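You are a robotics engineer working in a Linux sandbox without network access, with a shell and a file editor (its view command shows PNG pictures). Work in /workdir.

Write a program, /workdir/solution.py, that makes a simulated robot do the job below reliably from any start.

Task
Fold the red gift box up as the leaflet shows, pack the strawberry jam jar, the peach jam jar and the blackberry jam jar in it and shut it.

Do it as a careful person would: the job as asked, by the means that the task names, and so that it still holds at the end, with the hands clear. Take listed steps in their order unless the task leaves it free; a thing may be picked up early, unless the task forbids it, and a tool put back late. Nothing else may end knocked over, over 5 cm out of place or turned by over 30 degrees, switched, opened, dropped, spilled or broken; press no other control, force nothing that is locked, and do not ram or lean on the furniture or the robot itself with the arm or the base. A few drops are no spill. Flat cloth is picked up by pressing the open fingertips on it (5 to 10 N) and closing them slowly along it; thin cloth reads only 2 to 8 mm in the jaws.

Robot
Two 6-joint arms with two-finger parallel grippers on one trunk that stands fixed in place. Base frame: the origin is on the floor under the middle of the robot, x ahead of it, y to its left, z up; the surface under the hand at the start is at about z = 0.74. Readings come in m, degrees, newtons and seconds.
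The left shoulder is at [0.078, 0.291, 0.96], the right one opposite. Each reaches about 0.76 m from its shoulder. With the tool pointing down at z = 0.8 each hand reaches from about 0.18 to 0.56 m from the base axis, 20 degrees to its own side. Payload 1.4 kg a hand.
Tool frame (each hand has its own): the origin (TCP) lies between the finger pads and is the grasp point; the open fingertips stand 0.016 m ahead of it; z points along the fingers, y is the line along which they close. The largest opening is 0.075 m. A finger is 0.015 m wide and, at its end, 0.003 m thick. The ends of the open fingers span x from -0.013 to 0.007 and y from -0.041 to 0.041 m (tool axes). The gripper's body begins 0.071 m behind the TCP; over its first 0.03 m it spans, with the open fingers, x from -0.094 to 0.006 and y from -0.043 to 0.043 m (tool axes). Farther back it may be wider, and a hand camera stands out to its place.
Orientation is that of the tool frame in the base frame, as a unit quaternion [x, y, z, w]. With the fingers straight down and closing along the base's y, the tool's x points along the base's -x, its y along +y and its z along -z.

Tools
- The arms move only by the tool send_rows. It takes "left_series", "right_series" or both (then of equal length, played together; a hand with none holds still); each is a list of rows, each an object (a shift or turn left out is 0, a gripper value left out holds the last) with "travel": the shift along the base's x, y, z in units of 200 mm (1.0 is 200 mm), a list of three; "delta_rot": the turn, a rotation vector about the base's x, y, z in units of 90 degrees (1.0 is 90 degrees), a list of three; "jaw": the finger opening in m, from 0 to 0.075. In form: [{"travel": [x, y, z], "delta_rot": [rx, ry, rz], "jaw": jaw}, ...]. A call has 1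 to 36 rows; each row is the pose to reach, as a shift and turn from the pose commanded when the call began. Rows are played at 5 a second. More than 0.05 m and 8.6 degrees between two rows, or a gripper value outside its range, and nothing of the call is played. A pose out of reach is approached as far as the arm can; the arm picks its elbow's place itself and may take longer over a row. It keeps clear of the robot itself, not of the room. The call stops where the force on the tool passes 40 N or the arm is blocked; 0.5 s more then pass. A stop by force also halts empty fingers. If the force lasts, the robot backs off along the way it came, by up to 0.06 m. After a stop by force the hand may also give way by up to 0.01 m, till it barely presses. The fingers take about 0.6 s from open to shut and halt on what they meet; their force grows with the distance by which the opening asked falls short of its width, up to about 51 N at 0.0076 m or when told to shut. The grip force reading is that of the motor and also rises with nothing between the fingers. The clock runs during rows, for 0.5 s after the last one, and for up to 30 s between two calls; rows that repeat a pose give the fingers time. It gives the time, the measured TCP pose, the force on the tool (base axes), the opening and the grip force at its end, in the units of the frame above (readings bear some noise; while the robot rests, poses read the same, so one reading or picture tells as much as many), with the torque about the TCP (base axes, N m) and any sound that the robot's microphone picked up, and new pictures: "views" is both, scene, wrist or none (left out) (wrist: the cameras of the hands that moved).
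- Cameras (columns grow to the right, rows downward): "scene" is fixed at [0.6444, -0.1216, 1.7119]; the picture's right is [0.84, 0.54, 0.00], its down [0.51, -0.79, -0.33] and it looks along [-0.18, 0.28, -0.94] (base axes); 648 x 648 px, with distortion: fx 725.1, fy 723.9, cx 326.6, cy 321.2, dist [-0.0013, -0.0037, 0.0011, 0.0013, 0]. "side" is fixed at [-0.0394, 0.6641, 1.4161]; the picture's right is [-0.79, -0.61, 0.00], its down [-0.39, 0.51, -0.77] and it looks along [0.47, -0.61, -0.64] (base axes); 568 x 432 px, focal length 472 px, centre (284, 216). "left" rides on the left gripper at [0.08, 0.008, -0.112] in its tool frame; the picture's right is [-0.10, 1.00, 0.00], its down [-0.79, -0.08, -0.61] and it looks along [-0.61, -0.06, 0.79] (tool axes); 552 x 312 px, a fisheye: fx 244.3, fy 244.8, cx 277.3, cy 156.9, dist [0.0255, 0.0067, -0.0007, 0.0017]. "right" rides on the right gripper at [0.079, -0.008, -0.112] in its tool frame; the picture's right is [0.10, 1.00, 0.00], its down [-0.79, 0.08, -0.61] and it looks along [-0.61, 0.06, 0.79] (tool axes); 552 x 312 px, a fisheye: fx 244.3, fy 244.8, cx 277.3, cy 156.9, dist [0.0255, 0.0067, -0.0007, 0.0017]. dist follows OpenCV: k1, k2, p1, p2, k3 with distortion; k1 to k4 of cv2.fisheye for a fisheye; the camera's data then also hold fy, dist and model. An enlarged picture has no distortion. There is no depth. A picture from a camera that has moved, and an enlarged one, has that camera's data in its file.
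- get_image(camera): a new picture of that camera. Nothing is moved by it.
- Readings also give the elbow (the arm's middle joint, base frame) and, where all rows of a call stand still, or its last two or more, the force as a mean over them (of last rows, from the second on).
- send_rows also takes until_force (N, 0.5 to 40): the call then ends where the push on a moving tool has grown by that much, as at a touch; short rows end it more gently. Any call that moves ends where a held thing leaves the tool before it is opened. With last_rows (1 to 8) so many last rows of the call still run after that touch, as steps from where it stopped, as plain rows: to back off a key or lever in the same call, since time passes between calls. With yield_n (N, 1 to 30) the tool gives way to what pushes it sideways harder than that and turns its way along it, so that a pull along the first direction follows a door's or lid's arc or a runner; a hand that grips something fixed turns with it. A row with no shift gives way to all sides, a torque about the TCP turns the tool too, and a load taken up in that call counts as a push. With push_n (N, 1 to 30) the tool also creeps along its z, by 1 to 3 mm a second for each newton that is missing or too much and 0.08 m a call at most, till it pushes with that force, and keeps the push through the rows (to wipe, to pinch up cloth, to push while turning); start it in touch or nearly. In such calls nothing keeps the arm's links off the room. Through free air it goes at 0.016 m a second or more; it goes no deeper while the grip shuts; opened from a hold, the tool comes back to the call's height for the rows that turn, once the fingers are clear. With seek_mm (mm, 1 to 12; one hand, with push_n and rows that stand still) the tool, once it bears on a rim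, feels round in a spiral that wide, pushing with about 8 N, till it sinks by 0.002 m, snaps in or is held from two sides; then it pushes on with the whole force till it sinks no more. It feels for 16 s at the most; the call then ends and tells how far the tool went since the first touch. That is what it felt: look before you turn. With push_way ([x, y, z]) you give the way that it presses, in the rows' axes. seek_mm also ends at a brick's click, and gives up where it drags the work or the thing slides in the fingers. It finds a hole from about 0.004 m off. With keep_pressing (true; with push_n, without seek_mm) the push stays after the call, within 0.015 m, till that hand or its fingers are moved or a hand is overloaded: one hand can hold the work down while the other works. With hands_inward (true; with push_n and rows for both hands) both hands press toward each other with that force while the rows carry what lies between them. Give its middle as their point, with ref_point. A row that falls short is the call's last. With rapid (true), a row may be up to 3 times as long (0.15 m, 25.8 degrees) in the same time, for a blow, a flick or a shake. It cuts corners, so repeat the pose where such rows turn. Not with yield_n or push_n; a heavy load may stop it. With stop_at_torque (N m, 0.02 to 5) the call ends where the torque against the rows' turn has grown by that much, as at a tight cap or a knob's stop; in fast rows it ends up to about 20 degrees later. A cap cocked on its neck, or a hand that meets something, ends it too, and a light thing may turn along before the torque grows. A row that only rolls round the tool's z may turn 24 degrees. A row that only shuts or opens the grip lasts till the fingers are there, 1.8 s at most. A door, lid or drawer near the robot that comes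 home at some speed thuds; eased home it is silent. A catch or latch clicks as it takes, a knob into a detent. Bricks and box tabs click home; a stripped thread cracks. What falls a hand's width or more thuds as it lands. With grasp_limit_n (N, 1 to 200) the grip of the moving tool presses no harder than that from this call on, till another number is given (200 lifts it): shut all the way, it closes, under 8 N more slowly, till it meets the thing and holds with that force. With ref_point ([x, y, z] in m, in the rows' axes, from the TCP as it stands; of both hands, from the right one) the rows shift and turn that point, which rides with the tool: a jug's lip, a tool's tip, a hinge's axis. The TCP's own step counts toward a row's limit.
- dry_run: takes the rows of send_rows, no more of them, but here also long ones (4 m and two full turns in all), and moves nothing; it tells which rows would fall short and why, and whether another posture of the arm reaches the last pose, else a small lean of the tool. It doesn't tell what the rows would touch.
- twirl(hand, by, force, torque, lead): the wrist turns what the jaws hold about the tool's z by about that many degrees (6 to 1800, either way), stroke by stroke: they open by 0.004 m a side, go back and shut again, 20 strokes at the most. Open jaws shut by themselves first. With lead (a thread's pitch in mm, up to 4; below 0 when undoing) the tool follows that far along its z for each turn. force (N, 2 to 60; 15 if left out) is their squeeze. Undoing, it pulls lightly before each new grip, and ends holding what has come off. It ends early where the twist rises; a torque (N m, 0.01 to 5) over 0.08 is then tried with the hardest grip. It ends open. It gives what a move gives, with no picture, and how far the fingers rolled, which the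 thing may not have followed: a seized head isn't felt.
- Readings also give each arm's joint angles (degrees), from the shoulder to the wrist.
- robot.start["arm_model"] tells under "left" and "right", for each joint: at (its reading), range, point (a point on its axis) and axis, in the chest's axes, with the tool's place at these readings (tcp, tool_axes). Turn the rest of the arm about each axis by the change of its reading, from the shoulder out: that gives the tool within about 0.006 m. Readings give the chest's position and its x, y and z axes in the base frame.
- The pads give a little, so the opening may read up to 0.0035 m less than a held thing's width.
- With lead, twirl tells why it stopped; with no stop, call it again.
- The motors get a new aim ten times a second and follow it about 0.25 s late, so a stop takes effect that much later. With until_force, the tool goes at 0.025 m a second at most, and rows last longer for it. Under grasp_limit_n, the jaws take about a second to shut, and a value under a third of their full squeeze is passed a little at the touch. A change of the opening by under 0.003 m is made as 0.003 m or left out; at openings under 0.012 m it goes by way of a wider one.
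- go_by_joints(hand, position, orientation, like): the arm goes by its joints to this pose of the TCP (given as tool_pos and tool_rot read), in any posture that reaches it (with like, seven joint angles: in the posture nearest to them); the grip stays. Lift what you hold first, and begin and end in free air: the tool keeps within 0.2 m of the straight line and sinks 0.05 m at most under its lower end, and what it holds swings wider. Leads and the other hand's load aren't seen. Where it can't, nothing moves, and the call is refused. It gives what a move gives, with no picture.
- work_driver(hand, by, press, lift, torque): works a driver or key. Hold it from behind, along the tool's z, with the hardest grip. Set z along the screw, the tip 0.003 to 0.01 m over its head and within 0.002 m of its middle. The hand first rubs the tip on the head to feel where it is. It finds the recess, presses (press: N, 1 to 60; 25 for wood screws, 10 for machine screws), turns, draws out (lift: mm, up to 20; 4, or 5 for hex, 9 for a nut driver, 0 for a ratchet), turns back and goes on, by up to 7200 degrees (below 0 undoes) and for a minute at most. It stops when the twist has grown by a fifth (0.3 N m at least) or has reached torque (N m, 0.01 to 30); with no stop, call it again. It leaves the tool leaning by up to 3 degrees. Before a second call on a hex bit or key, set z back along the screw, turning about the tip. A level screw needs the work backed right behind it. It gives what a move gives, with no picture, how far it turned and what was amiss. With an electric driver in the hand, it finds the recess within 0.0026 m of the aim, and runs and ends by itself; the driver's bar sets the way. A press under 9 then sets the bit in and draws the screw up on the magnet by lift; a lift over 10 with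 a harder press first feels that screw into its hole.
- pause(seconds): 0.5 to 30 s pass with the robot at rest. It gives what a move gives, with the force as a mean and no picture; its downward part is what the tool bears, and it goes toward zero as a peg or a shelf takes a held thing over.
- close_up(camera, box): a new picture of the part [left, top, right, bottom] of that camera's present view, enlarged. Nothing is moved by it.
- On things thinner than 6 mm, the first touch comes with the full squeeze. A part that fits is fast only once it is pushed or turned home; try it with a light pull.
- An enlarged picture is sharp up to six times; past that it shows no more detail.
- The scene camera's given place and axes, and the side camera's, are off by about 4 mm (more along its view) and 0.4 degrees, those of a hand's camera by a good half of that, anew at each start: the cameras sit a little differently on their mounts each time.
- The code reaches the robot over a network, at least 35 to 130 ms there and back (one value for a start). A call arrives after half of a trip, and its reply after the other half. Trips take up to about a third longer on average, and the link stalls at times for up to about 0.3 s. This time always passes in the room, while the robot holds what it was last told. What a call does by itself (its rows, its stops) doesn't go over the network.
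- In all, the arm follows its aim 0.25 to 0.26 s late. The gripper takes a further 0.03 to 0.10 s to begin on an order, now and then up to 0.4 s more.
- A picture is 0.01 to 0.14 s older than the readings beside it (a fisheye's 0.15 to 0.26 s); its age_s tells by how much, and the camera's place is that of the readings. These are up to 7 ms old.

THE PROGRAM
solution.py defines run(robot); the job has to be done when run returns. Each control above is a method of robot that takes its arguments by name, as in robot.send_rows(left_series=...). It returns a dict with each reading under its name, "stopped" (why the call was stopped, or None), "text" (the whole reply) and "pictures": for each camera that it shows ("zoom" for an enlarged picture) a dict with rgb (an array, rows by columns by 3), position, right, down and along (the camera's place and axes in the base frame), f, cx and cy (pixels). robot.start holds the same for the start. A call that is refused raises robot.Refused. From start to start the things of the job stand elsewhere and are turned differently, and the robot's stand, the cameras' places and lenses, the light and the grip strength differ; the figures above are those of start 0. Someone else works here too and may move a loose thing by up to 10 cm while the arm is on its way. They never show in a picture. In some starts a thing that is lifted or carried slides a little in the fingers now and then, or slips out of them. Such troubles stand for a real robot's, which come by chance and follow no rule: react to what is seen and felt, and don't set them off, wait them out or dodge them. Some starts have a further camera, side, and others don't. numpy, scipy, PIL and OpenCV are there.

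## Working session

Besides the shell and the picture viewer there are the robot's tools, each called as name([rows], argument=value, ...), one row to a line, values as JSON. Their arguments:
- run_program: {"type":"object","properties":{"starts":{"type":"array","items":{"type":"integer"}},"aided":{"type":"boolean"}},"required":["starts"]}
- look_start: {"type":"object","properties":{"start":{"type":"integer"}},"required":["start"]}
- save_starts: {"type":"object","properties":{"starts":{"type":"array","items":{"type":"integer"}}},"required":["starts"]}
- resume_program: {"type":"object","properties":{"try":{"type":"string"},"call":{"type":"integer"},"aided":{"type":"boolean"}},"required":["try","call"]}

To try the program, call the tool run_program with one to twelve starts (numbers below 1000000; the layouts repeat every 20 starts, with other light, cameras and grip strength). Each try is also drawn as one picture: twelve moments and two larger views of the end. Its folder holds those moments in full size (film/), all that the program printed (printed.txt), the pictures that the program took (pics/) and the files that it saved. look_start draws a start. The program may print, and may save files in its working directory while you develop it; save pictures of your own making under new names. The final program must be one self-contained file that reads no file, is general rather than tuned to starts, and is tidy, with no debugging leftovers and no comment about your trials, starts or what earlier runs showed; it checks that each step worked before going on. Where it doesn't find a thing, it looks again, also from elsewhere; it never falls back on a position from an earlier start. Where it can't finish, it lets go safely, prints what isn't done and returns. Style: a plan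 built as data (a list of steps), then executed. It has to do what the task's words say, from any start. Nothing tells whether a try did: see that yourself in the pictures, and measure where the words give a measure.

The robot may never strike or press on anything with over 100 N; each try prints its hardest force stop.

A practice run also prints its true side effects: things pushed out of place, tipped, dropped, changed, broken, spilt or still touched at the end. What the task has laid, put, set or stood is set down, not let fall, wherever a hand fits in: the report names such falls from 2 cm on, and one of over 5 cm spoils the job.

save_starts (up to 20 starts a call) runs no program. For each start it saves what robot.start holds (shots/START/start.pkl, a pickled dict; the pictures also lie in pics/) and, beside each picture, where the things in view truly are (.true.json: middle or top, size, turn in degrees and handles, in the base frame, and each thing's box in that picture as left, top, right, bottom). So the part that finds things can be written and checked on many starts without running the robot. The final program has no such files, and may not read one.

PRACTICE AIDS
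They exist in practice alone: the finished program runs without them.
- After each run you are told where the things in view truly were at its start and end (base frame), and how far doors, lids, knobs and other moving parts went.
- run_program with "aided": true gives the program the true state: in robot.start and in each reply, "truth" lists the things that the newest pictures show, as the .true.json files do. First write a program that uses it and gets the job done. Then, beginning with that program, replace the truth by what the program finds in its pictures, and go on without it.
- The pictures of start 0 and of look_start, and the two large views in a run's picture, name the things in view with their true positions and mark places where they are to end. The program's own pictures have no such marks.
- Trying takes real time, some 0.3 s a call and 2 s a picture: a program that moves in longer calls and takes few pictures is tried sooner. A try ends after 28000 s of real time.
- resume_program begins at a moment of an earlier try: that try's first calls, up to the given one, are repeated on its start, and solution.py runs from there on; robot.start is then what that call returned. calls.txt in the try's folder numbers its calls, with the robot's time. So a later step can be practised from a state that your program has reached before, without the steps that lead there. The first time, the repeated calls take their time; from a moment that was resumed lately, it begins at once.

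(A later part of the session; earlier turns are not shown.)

```bash
cd /workdir; cat src/g_job.py
```

```text
# ---------------------------------------------------------------- the job

# A hold is left by its way_out, or else by backing off; leaves gives the folds after that.
Hold = namedtuple('Hold', 'what way_out leaves', defaults=(None, {}))
Station = namedtuple('Station', 'place angles uses')    # where the box is wanted, its shape, the hands' poses there


def expect(fact, otherwise):
    if not fact:
        raise Trouble(otherwise)


def parking(hand):
    s = 1 if hand == 'left' else -1
    return Aim(pose(lean(X, 0, (-0.6, -0.8 * s)), (230, 540 * s, 980)))


def lookout(hand):
    s = 1 if hand == 'left' else -1
    return Aim(pose(lean(X, 0, (-0.8, 0.6 * s)), (330, 300 * s, 1010)))


class Job:
    """What the robot knows, and the moves that the steps share.  Aims are given in the box frame."""

    def __init__(self, robot):
        self.robot, self.rig, self.room = robot, Rig(robot), Room()
        self.arms = self.rig.arms
        self.scene, self.scene_fix = robot.start['pictures']['scene'], np.eye(4)
        self.gains = {camera: colour_gains(robot.start['pictures'][camera]) for camera in ('scene', *HANDS)}
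        self.B, self.angles = None, dict(FLAT)
        self.seen = {}              # the folds as they last showed in a picture
        self.locked = set()         # the folds that cannot move any more
        self.home = None            # the place of the station last gone to, and where the box was put for it
        self.shunned = []           # places at which an arm turned out to have too little room
        self.holds = {}             # how each hand is holding the box
        self.jar = None             # the jar in the right hand, and the aim at which it was taken
        self.packed = {}            # the middles of the lids of the jars in the box, in the box frame
        self.working = None         # the hand that last went to work
        self.done = set()           # the steps that have run to their end
        self.so_far_so_good = None  # tells whether what the present step builds on still holds

    # ---- looking

    def arms_in(self, view, hands=HANDS):
        """The pixels that the arms may cover."""
        mask = np.zeros(view.evidence.shape, 'u1')
        for arm in map(self.arms.get, hands):
            for points, radius in zip(arm.body(arm.q, arm.gap), (25, 65)):
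                for pixel, sight in zip(view.project(points), points - view.T[:3, 3]):
                    if sight @ view.T[:3, 2] > 0:
                        centre = tuple(int(c) for c in np.clip(pixel, -999, 1999))
                        cv2.circle(mask, centre, int(radius * view.picture['f'] / norm(sight)), 1, -1)
        return mask > 0

    def view(self, camera, box=None):
        """A new picture, or an enlarged part of one."""
        if box:
            return self.view_of(camera, self.robot.close_up(camera=camera, box=box)['pictures']['zoom'])
        return self.view_of(camera, self.robot.get_image(camera=camera)['pictures'][camera])

    def view_of(self, camera, picture):
        """The picture with its colours balanced; what may be an arm is not taken for the table."""
        arm = self.arms.get(camera)
        picture = {**picture, 'rgb': np.clip(picture['rgb'] * self.gains[camera], 0, 255).round().astype('u1')}
        view = View(picture, arm.camera(arm.q, arm.row.way, arm.row.push) if arm else self.scene_fix @ camera_pose(picture))
        view.evidence[self.arms_in(view, set(HANDS) - {camera}) & (view.evidence < 0)] = 0
        return view

    def close_up(self, points):
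        """An enlarged scene picture of these points."""
        whole = View(self.scene, self.scene_fix @ camera_pose(self.scene))
        pixels = whole.project(points)
        half = min(np.ptp(pixels, axis=0).max() / 2 + 14, whole.size.min() / 2 - 1)
        middle = np.clip((pixels.min(0) + pixels.max(0)) / 2, half, whole.size - 1 - half)
        return self.view('scene', [int(edge) for edge in (*(middle - half), *(middle + half))])

    def views_all_round(self):
        """Pictures of the table: from above, then from each free hand, and from above with that hand out of the way."""
        yield self.view('scene')
        for hand in HANDS:
            if hand not in self.holds:
                self.travel(hand, lookout(hand))
                yield self.view(hand)
                self.travel(hand, parking(hand))
                yield self.view('scene')

    def fit_at(self, place, *more_views):
        views = [self.close_up(surface(self.angles, on_table(*place))), *more_views]
        if self.working and not self.arms[self.working].row.push.any():
            views.append(self.view(self.working))
        doubts = {name: 2 if name in self.locked else 10 for name in self.angles}
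        former = {name: self.seen.get(name, 0) for name, angle in self.angles.items()
                  if abs(angle - self.seen.get(name, 0)) > 12 and name not in self.locked}
        fit = Fit(views, place, self.angles, doubts, former)
        if apart(fit.B, on_table(*place))[0] > 12:
            fit = Fit(views, place_of(fit.B), self.angles, doubts, former)
        return fit

    def look(self):
        """See where the box is and how far its panels are folded; search for it if it is not where it was."""
        last = None if self.B is None else place_of(self.B)
        fit, views = last is not None and self.fit_at(last), self.views_all_round()
        while not fit or fit.share < 0.58:
            view = next(views, None)
            expect(view, 'the box is not in sight')
            fit = self.fit_at(search_box(view, self.angles, last), *[view] * view.is_on_hand)
        self.B, self.angles = fit.B, fit.angles
        self.seen.update({name: angle for name, angle in fit.angles.items() if fit.doubts[name] < 7})

    def note_jar(self, name, top):
        """Remember where a jar's lid is: a jar in the box goes where the box goes."""
        inside = apply(inv(self.B), top)
        if self.locked and (abs(inside[:2]) < [82, 45]).all():
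            self.packed[name] = inside
        else:
            self.room.jars[name] = top

    def forget_jar(self, name):
        """Gives where the jar was thought to be, or None."""
        return apply(self.B, self.packed.pop(name)) if name in self.packed else self.room.jars.pop(name, None)

    def look_for_jar(self, name):
        """Search the table for a jar."""
        self.forget_jar(name)
        for view in self.views_all_round():
            top = find_lid(view, name, np.array([420, 0, TABLE + 4 + JAR_HEIGHT]), 550)
            if top is not None:
                closer = find_lid(self.close_up(top + [[70, 70, 0], [-70, -70, 0], [70, -70, 0], [-70, 70, 0]]), name, top, 45)
                if closer is not None or view.is_on_hand:
                    return self.note_jar(name, top if closer is None else closer)
        raise Trouble(f'the {name} jam jar is not in sight')

    # ---- moving

    def tool(self, hand):
        return inv(self.B) @ self.arms[hand].now

    def move(self, hand, aims, **options):
        return self.rig.move(hand, [placed(self.B, aim) for aim in aims], **options)

    def travel(self, hand, aim):
        """Go through free air to an aim in the base frame."""
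        arm = self.arms[hand]
        q = arm.posture(aim.T)
        if q is None:
            raise Cramped(f'out of the {hand} arm\'s reach')
        if OTHER[hand] not in self.holds and Space(self, hand).from_other_arm(q, arm.gap) < 15:
            self.park(OTHER[hand])
        route = Space(self, hand).route(arm.row.q, arm.solve(aim.T, q), arm.gap)
        limit = {} if aim.jaw is None else {'grasp_limit_n': 200 if aim.jaw else 10}
        self.rig.swing({hand: route}, aim.jaw, **limit)

    def approach(self, hand, aim):
        """Go to an aim near the box and look; follow the box if it is no longer where it was."""
        self.let_go(hand)
        self.working = hand
        for _ in range(4):
            self.travel(hand, placed(self.B, aim))
            self.look()
            expect(self.so_far_so_good(), 'the box is not as it was left')
            if apart(self.arms[hand].aim, self.B @ aim.T)[0] < 12:
                return
        raise Trouble('the box does not stay put')

    def park(self, hand):
        self.let_go(hand)
        if apart(self.arms[hand].aim, parking(hand).T)[0] > 60:
            self.travel(hand, parking(hand))
        if self.working == hand:
            self.working = None

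    def pinch(self, hand, force, low=1.2, high=4.2):
        """Shut the fingers, and check that they hold something of about this thickness."""
        gap = self.rig.grip(hand, 0, force, rows=5)
        if gap > low and abs(self.arms[hand].squeeze - min(force, 51)) > 12:
            self.rig.grip(hand, gap + 6)
            gap = self.rig.grip(hand, 0, force, rows=5)
        expect(low < gap < high, f'the {hand} fingers shut to {gap:.1f} mm')

    def holding(self, hand):
        return self.holds[hand].what if hand in self.holds else None

    def release(self, hand, by=25):
        """Stop pressing, then open the fingers a little."""
        arm = self.arms[hand]
        if arm.row.push.any():
            with suppress(Trouble):
                self.rig.move(hand, [Aim(arm.now)], rest=0)
        if arm.gap > 1:
            wanted = min(arm.gap + by, OPEN)
            expect(self.rig.grip(hand, wanted) > wanted - 5, f'the {hand} fingers do not open')

    def let_go(self, hand):
        """End a hold and draw back."""
        hold = self.holds.pop(hand, None)
        if not hold:
            return
        self.angles.update(hold.leaves)
        if hold.way_out:
            self.move(hand, hold.way_out, speed=10, rest=0, grasp_limit_n=200)
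        else:
            self.release(hand)
            self.rig.move(hand, [backed(Aim(self.arms[hand].aim), 55)], speed=14, rest=0)

    def recover(self):
        """Let go of the box, with the working hand first, and see what state it is in."""
        for hand in sorted(HANDS, key=lambda hand: hand != self.working):
            arm = self.arms[hand]
            with suppress(Trouble):
                if self.jar and hand == 'right':
                    self.rig.move(hand, [Aim(shift(0, 0, max(0, TABLE + 105 - arm.now[2, 3])) @ arm.now)])
                elif hand in self.holds or Space(self, hand).clearance(arm.q, arm.gap) < 10:
                    self.holds.setdefault(hand, Hold('nothing'))
                    self.let_go(hand)
        with suppress(Trouble):
            self.look()

    # ---- where the box is put

    def ease(self, hand, aims):
        """The least room (mm, or degrees of a joint) that an arm has at these aims, box and other arm aside."""
        arm, least = self.arms[hand], np.inf
        for aim in aims:
            q, gap = arm.posture(aim.T), aim.jaw or 0
            if q is None:
                return -99
            points, wrist = apply(aim.T, hand_points(round(gap))[::2]), arm.chain.links(q)[1][3:]
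            asked = q + arm.give(q, aim.push)
            least = min(least, arm.chain.margin(q), arm.chain.margin(asked) + 4, arm.chain.from_trunk(asked, gap) + 5,
                        self.room.clearance(points).min() - 3, self.room.clearance(wrist).min() - LINK_RADIUS + 5)
        return least

    def room_for_box(self, B, angles):
        """How far the box at B is from other things, and from tipping off the table."""
        return min(self.room.clearance(surface(angles, B)[::5]).min(), B[0, 3] - self.room.edge - 35)

    def room_for_work(self, station, B, enough=-np.inf):
        """The least room that box and arms have for a station's work at B; gives up once it is less than enough."""
        least = min(8, self.room_for_box(B, station.angles) * 2 - 16)
        for hand, aim in station.uses:
            if least > enough:
                least = min(least, self.ease(hand, [placed(B, aim)]))
        return least

    def choose_place(self, station):
        """The place nearest to a station's own at which there is room for its work."""
        offsets = np.array(list(product(range(-60, 61, 10), range(-60, 76, 15), (-10, -5, 0, 5, 10))))
        costs = norm(offsets * [0.06, 0.04, 0.25], axis=1)
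        for place in self.shunned:
            costs += 8 * (norm((station.place + offsets - place) * [1, 1, 2.6], axis=1) < 25)
        best, best_worth = None, -np.inf
        for k in np.argsort(costs):
            place = station.place + offsets[k]
            worth = self.room_for_work(station, on_table(*place), best_worth + costs[k]) - costs[k]
            if worth > best_worth:
                best, best_worth = place, worth
            if 8 - costs[k] < best_worth:
                break
        return best

    def carry(self, hand, goal):
        """Slide the box to a place, by the hold that a hand has on it."""
        arm, start = self.arms[hand], place_of(self.B)
        aim = Aim(self.tool(hand) if arm.row.push.any() else inv(self.B) @ arm.aim)

        def way(lead, turn_lead):
            t = np.linspace(0, 1, 13)[:, None]
            return [on_table(*place) for place in start + (goal - start) * (1 - (1 - t) ** [1, lead, turn_lead])]

        def room(places):
            return min(15, *(min(self.room_for_box(B, self.angles), self.ease(hand, [placed(B, aim)]) + 6)
                             for B in places[1:-1]))
        places = max((way(*leads) for leads in ((1, 1), (2, 1), (4, 0.8), (1, 2), (0.7, 3))), key=room)
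        try:
            self.rig.move(hand, [placed(shift(0, 0, 2.5) @ B, aim) for B in places] + [placed(places[-1], aim)], speed=15)
        finally:
            self.B = on_table(*place_of(arm.now @ inv(aim.T)))
```

```bash
cd /workdir; sed -n 304,362p runs/092_start27/log.txt | cut -c1-260
```

```text
## 5 see that the side walls hold [386. 108. -88.]
MARK  419 780.4
## 6 take the strawberry jam jar [386. 108. -88.]
420 785s take_jar/travel r(371,-77,78) e(-2,1,-1) g58.0
   LID strawberry 120 fisheye [ 1.8 -2.   0.5]
422 787s action/take_jar r(375,-75,25) e(-0,3,1) g58.0
423 788s take_jar/settle r(376,-78,24) e(0,-1,-1) g58.0
424 790s take_jar/pinch r(375,-79,24) e(-1,-2,-1) g40.6 S29
425 792s action/take_jar r(375,-75,79) e(-1,3,-0) g40.6 S29 straw(372,-74,94)t1
MARK  426 793.2
## 6 stand the strawberry jam jar in the box [386. 108. -88.]
427 796s approach/travel r(45,-39,101) e(-4,-2,-3) g40.6 S29 straw(39,-40,116)t8
433 802s views_all_round/travel l(-196,-51,254) e(-0,-1,-0) g33.8 straw(38,-39,116)t8
437 808s views_all_round/travel l(-441,-141,225) e(-4,1,0) g33.8
441 812s views_all_round/travel r(406,-65,253) e(2,1,-1) g40.6 S29 straw(404,-66,266)t20
   LOOK 444 [-1.   1.1 -0.1] 0.85 calls 17
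445 817s approach/travel r(49,-39,100) e(-0,-2,-4) g40.6 S29 straw(44,-40,114)t7
451 822s views_all_round/travel l(-197,-50,253) e(-1,-1,-1) g33.8
455 828s views_all_round/travel l(-439,-141,225) e(-2,2,1) g33.8 straw(43,-39,114)t7
459 832s views_all_round/travel r(404,-66,251) e(-0,-0,-3) g40.6 S28 straw(401,-67,264)t20
   LOOK 462 [-0.9  1.2 -0.1] 0.86 calls 17
463 837s approach/travel r(48,-39,98) e(-1,-2,-5) g40.6 S29 straw(44,-39,112)t7
469 843s views_all_round/travel l(-197,-51,252) e(-1,-2,-2) g33.8
473 848s views_all_round/travel l(-438,-141,226) e(-1,1,2) g33.8 straw(42,-38,114)t7
477 853s views_all_round/travel r(405,-66,252) e(1,0,-1) g40.6 S29 straw(402,-66,266)t20
   LOOK 480 [-1.   1.1 -0.1] 0.87 calls 17
481 857s approach/travel r(49,-37,100) e(-0,-0,-4) g40.6 S29 straw(44,-38,114)t7
487 863s views_all_round/travel l(-196,-51,254) e(-0,-2,-0) g33.8
491 868s views_all_round/travel l(-438,-141,225) e(-2,1,0) g33.8 straw(43,-37,114)t7
495 873s views_all_round/travel r(404,-67,252) e(0,-1,-2) g40.3 S27 straw(402,-67,266)t19
   LOOK 498 [-1.   1.1 -0.1] 0.85 calls 17
TROUBLE the box does not stay put set_jar/approach
501 875s recover r(404,-69,250) e(-0,-1,-2) g40.3 S28 straw(402,-69,262)t19
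UNFINISHED {'front': 89, 'tuck': 18, 'back': 89, 'lid': 4, 'innerR': 96, 'innerL': 96, 'back earR': 90, 'front earR': 90, 'outerR': 90, 'topR': 83, 'back earL': 90, 'front earL': 90, 'outerL': 90, 'topL': 84}
MARK  504 876.5
## 6 stand the strawberry jam jar in the box [386. 107. -88.]
505 880s approach/travel r(50,-38,100) e(1,-1,-4) g40.3 S28 straw(46,-39,114)t7
511 886s views_all_round/travel l(-196,-51,253) e(-0,-1,-1) g33.8
515 892s views_all_round/travel l(-438,-142,224) e(-1,-0,0) g33.8
519 896s views_all_round/travel r(403,-69,252) e(-1,-3,-2) g40.3 S28 straw(401,-70,266)t19
   LOOK 522 [-0.9  1.1 -0.1] 0.87 calls 17
523 901s approach/travel r(48,-39,103) e(-1,-2,-1) g40.3 S28 straw(45,-40,118)t7
529 906s views_all_round/travel l(-197,-49,254) e(-1,-0,-0) g33.8
533 912s views_all_round/travel l(-438,-141,225) e(-1,1,0) g33.8 straw(43,-39,118)t7
537 916s views_all_round/travel r(405,-65,253) e(1,1,-0) g40.3 S28 straw(403,-66,266)t19
   LOOK 540 [-1.   1.2 -0.1] 0.89 calls 17
541 921s approach/travel r(49,-42,100) e(0,-5,-4) g40.3 S28 straw(45,-43,114)t7
547 927s views_all_round/travel l(-196,-50,254) e(-0,-1,-0) g33.8 straw(44,-42,114)t7
551 932s views_all_round/travel l(-439,-141,225) e(-2,1,1) g33.8
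555 937s views_all_round/travel r(405,-66,253) e(2,0,-1) g40.3 S27 straw(404,-67,266)t19
   LOOK 558 [-1.1  1.1 -0.1] 0.87 calls 17
559 942s approach/travel r(50,-39,96) e(1,-2,-7) g40.3 S28 straw(47,-39,110)t7
565 947s views_all_round/travel l(-196,-51,253) e(-0,-2,-1) g33.8
569 953s views_all_round/travel l(-438,-142,224) e(-2,1,0) g33.8 straw(45,-39,112)t7
573 957s views_all_round/travel r(405,-65,252) e(1,2,-2) g40.3 S28 straw(403,-65,266)t19
   LOOK 576 [-0.9  1.1 -0.1] 0.90 calls 17
TROUBLE the box does not stay put set_jar/approach
579 959s recover r(406,-64,252) e(1,2,-1) g40.3 S28
UNFINISHED {'front': 89, 'tuck': 18, 'back': 89, 'lid': 4, 'innerR': 96, 'innerL': 96, 'back earR': 90, 'front earR': 90, 'outerR': 90, 'topR': 83, 'back earL': 90, 'front earL': 90, 'outerL': 90, 'topL': 84}
```

```bash
cd /workdir; cat src/b_arm.py src/e_rig.py
```

```text
# ---------------------------------------------------------------- the arms

JOINTS = [0, 1, 3, 4, 5, 6]
STIFFNESS = np.array([80, 80, 80, 10, 10, 10.0])      # of the joints, N m per radian
LINK_WEIGHTS = np.array([1.47, 0.98, 0.47, 0.4, 0.7]) * 9.81
# How far a joint trails its command: by friction, by more of it for each N m, by weight that is not made up for.
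FRICTION = np.array([0.31, 0.1, 0.1, 0.6, 0.54, 0.6])
GEAR_FRICTION = np.array([0, 0.118, 0.16, 0.78, 0.9, 0.7])
DROOP = np.array([0, 0.008, 0.043, 0, 0, 0])
# What lies between a motor's reading and its link: sag per N m, free play, backlash.
SAG = np.array([0, 0.045, 0.01, 0.35, 0.2, 0.3])
PLAY = np.array([0, 0, 0, 0.15, 0.15, 0.15])
BACKLASH = np.array([0.14, 0.06, 0.02, 0.075, 0.09, 0.12])
# The unknowns of an arm: the pose of its foot, its joints' offsets, the pose of its camera.
ERROR_MEAN = np.r_[0, 0, -1.3, 0, -0.8, 0, 0, 0.55, np.zeros(10)]
ERROR_SPREAD = np.r_[14, 6, 2, 0.25, 0.3, 0.35, 0.35, 0.15, 0.35, 2.2, 1.7, 1.6, 2.3, 1.3, 2, 0.2, 0.2, 0.2]
FREE = np.zeros(6)
TIP = np.array([0, 0, 16.0])
OPEN = 75
LINK_RADIUS = 42
LEAST_SHUT = 9.5    # the fingers may miss an order to shut that comes in small steps
MOST_GIVE = 78      # commanded much farther beyond what it presses on, an arm counts as blocked


def read_pose(reply, side):
    return pose(Rotation.from_quat(reply[side + '_tool_rot']).as_matrix(),
                np.multiply(reply[side + '_tool_pos'], 1000))


def camera_pose(picture):
    axes = np.c_[picture['right'], picture['down'], picture['along']]
    return pose(Rotation.from_matrix(axes).as_matrix(), np.multiply(picture['position'], 1000))


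@lru_cache(maxsize=None)
def hand_points(gap):
    """Points on the surface of a hand, in its tool frame."""
    parts = []
    for s in (-1, 1):
        for z, y, back in (((16, -15, -32, -50, -68), (0, 0, 2, 4, 4), (-6, -38, -55, -94, -94)),
                           ((16, -10, -32, -50, -68), (2.5, 7, 18, 27, 27), (-6, -32, -55, -94, -94))):
            for t in (0, 0.33, 0.67, 1):
                parts.append(np.c_[6 + t * (np.array(back) - 6), s * (gap / 2 + np.array(y)), z])
    rack = max(44, 65 - gap / 2)
    for z, front, back, y in ((-64, 6, -94, 44), (-86, 6, -94, 44), (-68, -5, -85, rack), (-86, -5, -85, rack)):
        parts.append([(front, y, z), (front, -y, z), (back, -y, z), (back, y, z), (front, y, z)])
    parts += [[(-44 + 29 * cos(a), 29 * sin(a), z) for z in (-86, -200)] for a in range(0, 360, 60)]
    parts.append([(-15, 0, -123), (75, 0, -123)])
    parts += [[(85 + x, y, -121 + z) for y in (-19, 19)] for x, z in ((15, 0), (-15, 0), (0, 15), (0, -15))]
    return np.vstack([polyline(part, 13) for part in parts])


class Chain:
    """The kinematics of one arm, as its motors read."""

    def __init__(self, start, side):
        model = start['arm_model'][side]
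        chest = pose(np.array(start['chest axes']).T, np.multiply(start['chest position'], 1000))
        self.q0 = np.array(model['at'])[JOINTS]
        self.limits = np.array(model['range'])[JOINTS]
        self.points = apply(chest, np.array(model['point'])[JOINTS] * 1000)
        self.axes = unit(np.array(model['axis'])[JOINTS] @ chest[:3, :3].T)
        axes = Rotation.from_matrix(chest[:3, :3] @ np.array(model['tool_axes']).T).as_matrix()
        self.T0 = pose(axes, apply(chest, np.multiply(model['tcp'], 1000)))

    def links(self, q):
        """The tool's pose and each joint's place and axis."""
        R, p, points, axes = np.eye(3), np.zeros(3), [], []
        for point, axis, angle in zip(self.points, self.axes, q - self.q0):
            points.append(R @ point + p)
            axes.append(R @ axis)
            Q = rot(axis, angle)
            p, R = p + R @ (point - Q @ point), R @ Q
        return pose(R, p) @ self.T0, np.array(points), np.array(axes)

    def tool(self, q):
        return self.links(q)[0]

    def jacobian(self, q):
        """The tool's pose and its motion (m, radians) for a radian of each joint."""
        T, points, axes = self.links(q)
        return T, np.vstack([np.cross(axes, T[:3, 3] - points).T / 1000, axes.T])

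    def load(self, q, push=FREE):
        """Joint torques (N m) from the arm's weight, less those of a push by the tool."""
        T, P, axes = self.links(q)
        centres = np.array([(P[1] + P[2]) / 2, (P[2] + P[3]) / 2, (P[3] + P[4]) / 2, P[5],
                            apply(T, [-35, 0, -110])])
        torque = np.zeros(6)
        for j in range(1, 6):
            lever = LINK_WEIGHTS[j - 1:] @ (centres[j - 1:] - P[j]) / 1000
            torque[j] = axes[j, 1] * lever[0] - axes[j, 0] * lever[1]
        return torque - self.jacobian(q)[1].T @ push if push.any() else torque

    def reach(self, G, q, rounds=30):
        """Joint angles near q that give the pose G, and by how much they miss it."""
        weight = np.array([1, 1, 1, 0.2, 0.2, 0.2])
        for _ in range(rounds):
            T, J = self.jacobian(q)
            miss = weight * np.r_[(G[:3, 3] - T[:3, 3]) / 1000, np.radians(turn_of(G[:3, :3] @ T[:3, :3].T))]
            if norm(miss) < 2e-5:
                break
            J = J * weight[:, None]
            step = np.degrees(np.linalg.solve(J.T @ J + 1e-5 * np.eye(6), J.T @ miss))
            q = np.clip(q + step * min(1, 25 / (max(abs(step)) + 1e-9)), *self.limits.T)
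        return q, norm(miss) * 1000

    def posture(self, G):
        """The elbow-up joint angles for a pose, in closed form; None out of reach."""
        P, A = self.points, self.axes
        out0 = np.cross(A[1], Z)
        out0 *= np.sign(out0 @ (P[3] - P[0]))
        across0, z0, z = np.cross(Z, out0), self.T0[:3, 2], G[:3, 2]
        wrist0 = P[5] + A[5] * ((P[4] - P[5]) @ A[5])
        wrist = apply(G @ inv(self.T0), wrist0)
        out = unit((wrist - P[0]) * [1, 1, 0])

        def plane(v, way):
            return complex(v @ way, -v[2])
        upper, fore, last = (plane(v, out0) for v in (P[2] - P[1], P[3] - P[2], wrist0 - P[3]))
        hand = plane(z, out) / (abs(plane(z, out)) + 1e-12) * abs(last)
        span = plane(wrist - P[0], out) - plane(P[1] - P[0], out0) - hand
        k = (abs(upper) ** 2 + abs(span) ** 2 - abs(fore) ** 2) / (2 * abs(upper) * abs(span))
        if abs(k) >= 1:
            return None
        elbow = span / abs(span) * abs(upper) * np.exp(-1j * np.arccos(k))
        t = np.angle([elbow / upper, (span - elbow) / fore, hand / last])
        change = np.degrees([np.arctan2(out @ across0, out @ out0), t[0], t[1] - t[0], t[2] - t[1],
                             np.arcsin(z0 @ across0) - np.arcsin(np.clip(z @ np.cross(Z, out), -1, 1)), 0])
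        sign = np.sign((A * [Z, across0, across0, across0, np.cross(across0, wrist0 - P[3]), z0]).sum(1))
        change *= sign
        rest = self.tool(self.q0 + change)[:3, :3].T @ G[:3, :3]
        change[5] = sign[5] * np.degrees(np.arctan2(rest[1, 0], rest[0, 0]))
        middle = self.limits.mean(1)
        return (self.q0 + change - middle + 180) % 360 - 180 + middle

    def margin(self, q):
        """How far a posture is from the nearest joint limit, or from an elbow that is nearly straight."""
        return -99 if q is None else min((q - self.limits[:, 0]).min(), (self.limits[:, 1] - q).min(), q[2] - 32)

    def from_trunk(self, q, gap):
        """How far the hand stays out of the space that the robot keeps free round its stand and shoulders."""
        points = apply(self.tool(q), hand_points(round(gap)))
        shoulders = self.points[0, :2] * [[1, 1], [1, -1]]
        stand = np.hypot(np.maximum(points[:, 0] - 155, 0), np.maximum(points[:, 2] - 895, 0)) - 18
        columns = np.hypot(cdist(points[:, :2], shoulders).min(1), np.maximum(points[:, 2] - 1050, 0)) - 100
        return min(stand.min(), columns.min())


Row = namedtuple('Row', 'command q way push jaw')


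class Arm:
    """One arm: where its tool truly is, and what to command to get it somewhere."""

    def __init__(self, start, side):
        self.side, self.chain = side, Chain(start, side)
        self.errors = ERROR_MEAN
        self.mount = inv(read_pose(start, side)) @ camera_pose(start['pictures'][side])
        self.read(start)
        self.row = Row(read_pose(start, side), self.q, np.zeros(6), FREE, OPEN)
        self.bias, self.cargo = np.zeros(6), np.zeros((0, 3))

    def read(self, reply):
        coarse = np.array(reply[self.side + '_joint angles'], float)[JOINTS]
        self.q = self.chain.reach(read_pose(reply, self.side), coarse, 4)[0]
        self.gap = reply[self.side + '_finger_gap'] * 1000
        self.squeeze = reply[self.side + '_grasp_force']

    def true_pose(self, q, way=0.0, push=FREE, errors=None):
        """The tool's true pose at readings q; way tells how each joint last turned."""
        e = self.errors if errors is None else errors
        load = self.chain.load(q, push)
        bent = q + e[6:12] + SAG * (load - [0, 8, 5, 0, 0, 0]) + PLAY * np.tanh(load / 0.1) - BACKLASH * way
        foot = shift(self.chain.points[0])
        return foot @ twist(e[:6]) @ inv(foot) @ self.chain.tool(bent)

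    def camera(self, q, way, push=FREE, errors=None):
        e = self.errors if errors is None else errors
        return self.true_pose(q, way, push, e) @ twist(e[12:]) @ self.mount

    @property
    def now(self):
        return self.true_pose(self.q, self.row.way, self.row.push)

    @property
    def aim(self):
        return self.true_pose(self.row.q, self.row.way, self.row.push)

    def posture(self, G):
        """About the readings at which the tool truly has the pose G; None out of reach."""
        q = self.chain.posture(G @ shift(0, 0, -10))
        return q if q is None else self.chain.posture(G @ inv(self.true_pose(q)) @ self.chain.tool(q))

    def solve(self, G, q, way=0.0, push=FREE):
        """The readings near q at which the tool truly has the pose G."""
        for _ in range(3):
            q, miss = self.chain.reach(G @ inv(self.true_pose(q, way, push)) @ self.chain.tool(q), q)
        if miss > 3:
            raise Cramped(f'out of the {self.side} arm\'s reach')
        return q

    def give(self, q, push):
        """How far the soft joints have to be commanded beyond q for a push."""
        if not push.any():
            return np.zeros(6)
        T, J = self.chain.jacobian(q)
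        give = np.degrees(J.T @ push / STIFFNESS)
        return give * min(1, MOST_GIVE / (apart(T, self.chain.tool(q + give))[0] + 1e-9))

    def make_row(self, q, way, push, jaw):
        """Command beyond q by what joint friction and the wanted push take up, as far as the robot allows."""
        load, give = self.chain.load(q, push), self.give(q, push)
        asked = q + way * (FRICTION + GEAR_FRICTION * abs(load)) - DROOP * load + self.bias
        while norm(give) > 1 and self.chain.from_trunk(asked + give, jaw) < 2:
            give *= 0.93
        return Row(self.chain.tool(np.clip(asked + give, *self.chain.limits.T)), q, way, push, jaw)

    def body(self, q, gap):
        """Points on the hand and what it carries, and points along the middle of the links."""
        joints = self.chain.links(q)[1]
        links = np.vstack([np.linspace(a, b, 8) for a, b in zip(joints[1:5], joints[2:6])])
        return apply(self.true_pose(q), np.vstack([hand_points(round(gap)), self.cargo])), links


# ---------------------------------------------------------------- moving

Aim = namedtuple('Aim', 'T push jaw', defaults=(FREE, None))


def lean(toward, tilt, camera):
    """Tool axes: the fingers point down, tilted toward a level direction; the camera's side is given."""
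    x = unit([camera[0], camera[1], 0])
    return rot(np.cross(unit([toward[0], toward[1], 0]), Z), tilt) @ np.c_[x, np.cross(-Z, x), -Z]


def at(place, R, point=TIP, force=None, jaw=None):
    """The aim that puts a point of the tool at a place, pushing there with a force."""
    push = FREE if force is None else np.r_[force, np.cross(R @ point, force) / 1000]
    return Aim(pose(R, place - R @ point), push, jaw)


def fingertip(R, toward, gap, corner=0):
    """The end of the pad of the finger that lies toward a direction."""
    return TIP + [corner, np.sign(R[:, 1] @ toward) * gap / 2, 0]


def placed(B, aim):
    return Aim(B @ aim.T, (aim.push.reshape(2, 3) @ B[:3, :3].T).ravel(), aim.jaw)


def backed(aim, distance):
    """The same aim, drawn back along the fingers and without its push."""
    return Aim(aim.T @ shift(0, 0, -distance), FREE, aim.jaw)


def raised(aim, height):
    return Aim(shift(0, 0, height) @ aim.T, FREE, aim.jaw)


class Rig:
    """Both arms, and the calls that move them."""

    def __init__(self, robot):
        self.robot = robot
        self.arms = {side: Arm(robot.start, side) for side in HANDS}
        self.clicks = 0
        self.adrift = set()     # the hands whose commanded pose is known only roughly

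    def move(self, hand, aims, speed=20, spin=5, rest=2, **options):
        """Take the tool through the aims on straight lines, by at most speed mm and spin degrees a row."""
        arm, rows = self.arms[hand], []
        last, row = Aim(arm.aim, arm.row.push, arm.row.jaw), arm.row
        for aim in aims:
            aim = aim._replace(jaw=last.jaw if aim.jaw is None else aim.jaw)
            distance, angle = apart(last.T, aim.T)
            count = int(np.ceil(max(distance / speed, angle / spin, norm((aim.push - last.push)[:3]) / 2.5,
                                    abs(aim.jaw - last.jaw) / max(speed, 5), 0.1)))
            steps = np.arange(1, count + 1.0)
            if rest and aim.T is aims[-1].T and distance > 8 * count:
                steps = np.insert(steps, -1, count - 0.25)
            for t in steps / count:
                push = last.push + t * (aim.push - last.push)
                q = arm.solve(blend(last.T, aim.T, t), row.q, row.way, push)
                way = np.clip(row.way + (q - row.q) / 0.12, -1, 1)
                jaw = last.jaw + t * (aim.jaw - last.jaw)
                row = arm.make_row(q, way, push, jaw if aim.jaw or jaw > LEAST_SHUT else 0)
                rows.append(row)
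            last = aim
        return self.play({hand: rows + [row] * rest}, **options)

    def swing(self, routes, jaw=None, rest=2, **options):
        """Take free arms through postures, joint by joint; the fingers go to jaw at the end."""
        plans = {}
        for hand, route in routes.items():
            arm = self.arms[hand]
            if hand in self.adrift:
                self.anchor(hand)
            arm.bias, row, plans[hand] = np.zeros(6), arm.row, []
            for goal in route:
                for q in np.linspace(row.q, goal, int(abs(goal - row.q).max() / 6.5) + 2)[1:]:
                    way = np.clip(row.way + (q - row.q) / 0.12, -1, 1)
                    row = arm.make_row(q, way, FREE, row.jaw)
                    plans[hand].append(row)
                plans[hand].append(row)
            plans[hand].append(row if jaw is None else row._replace(jaw=jaw))
        count = max(map(len, plans.values())) + rest - 2
        return self.play({hand: rows + rows[-1:] * (count - len(rows)) for hand, rows in plans.items()}, **options)

    def grip(self, hand, jaw, force=200, rows=4):
        """Move the fingers alone; gives the opening at which they end."""
        arm = self.arms[hand]
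        self.play({hand: [arm.row._replace(jaw=jaw)] * rows}, grasp_limit_n=force)
        return arm.gap

    def settle(self, hand, tolerance=2.5, limit=1):
        """Nudge an arm until its fingertips are where they are aimed, by at most limit degrees a joint."""
        arm = self.arms[hand]
        for _ in range(3):
            if norm(apply(arm.now, TIP) - apply(arm.aim, TIP)) < tolerance:
                break
            row, miss = arm.row, arm.row.q - arm.q
            off = abs(miss) > 0.2
            arm.bias = np.clip(arm.bias + (miss - 0.15 * np.sign(miss)) * (off & (miss * row.way > 0)), -limit, limit)
            self.play({hand: [arm.make_row(row.q, np.where(off, np.sign(miss), row.way), row.push, row.jaw)] * 2})

    def anchor(self, hand):
        """Rows count from the pose last commanded, which a stop leaves unknown: command a known one."""
        arm = self.arms[hand]
        T, like = arm.row.command, np.zeros(7)
        like[JOINTS] = arm.q
        try:
            arm.read(self.robot.go_by_joints(hand=hand, position=list(T[:3, 3] / 1000), like=list(like),
                                             orientation=list(Rotation.from_matrix(T[:3, :3]).as_quat())))
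            self.adrift.discard(hand)
        except self.robot.Refused:
            pass

    def play(self, plans, slips=3, **options):
        """Send the hands' rows, in as many calls as it takes; go on after a stop for card shifting in the fingers."""
        queue, commands = [], {hand: self.arms[hand].row.command for hand in plans}
        for rows in zip(*plans.values()):
            rows = dict(zip(plans, rows))
            count = int(max(max(np.divide(apart(commands[h], rows[h].command), (46, 8.2))) for h in rows)) + 1
            queue += [{h: row._replace(command=blend(commands[h], row.command, k / count)) for h, row in rows.items()}
                      for k in range(1, count + 1)]
            commands = {h: row.command for h, row in rows.items()}
        while queue:
            batch = queue[:36]
            series = {hand + '_series': [self.order(hand, rows[hand]) for rows in batch] for hand in plans}
            reply = self.robot.send_rows(**series, **options)
            for arm in self.arms.values():
                arm.read(reply)
            for hand, row in batch[-1].items():
                self.arms[hand].row = row
            self.clicks += 'click' in str(reply.get('heard'))
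            stop = reply['stopped'] or next((key for key in reply if 'out of reach' in key), None)
            if not stop:
                queue = queue[36:]
                continue
            for hand in HANDS if reply['stopped'] else plans:
                arm = self.arms[hand]
                before, arm.row = arm.row, Row(read_pose(reply, hand), arm.q, np.zeros(6), FREE, arm.row.jaw)
                self.adrift.add(hand)
                if not reply['stopped']:
                    self.anchor(hand)
                elif hand not in plans and before.push.any() and slips:
                    self.play({hand: [before] * 2}, 0)
            if 'left the tool' not in stop or not slips:
                raise (Trouble if reply['stopped'] else Cramped)(stop)
            done = int(''.join(filter(str.isdigit, stop.split('row')[-1][:4])) or 1)
            rest = queue[min(done, len(batch)) - 1:]
            return self.play({hand: [rows[hand] for rows in rest] for hand in plans}, slips - 1, **options)

    def order(self, hand, row):
        start = self.arms[hand].row.command
        return {'travel': list((row.command[:3, 3] - start[:3, 3]) / 200),
                'delta_rot': list(turn_of(row.command[:3, :3] @ start[:3, :3].T) / 90),
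                'jaw': float(row.jaw) / 1000}
```

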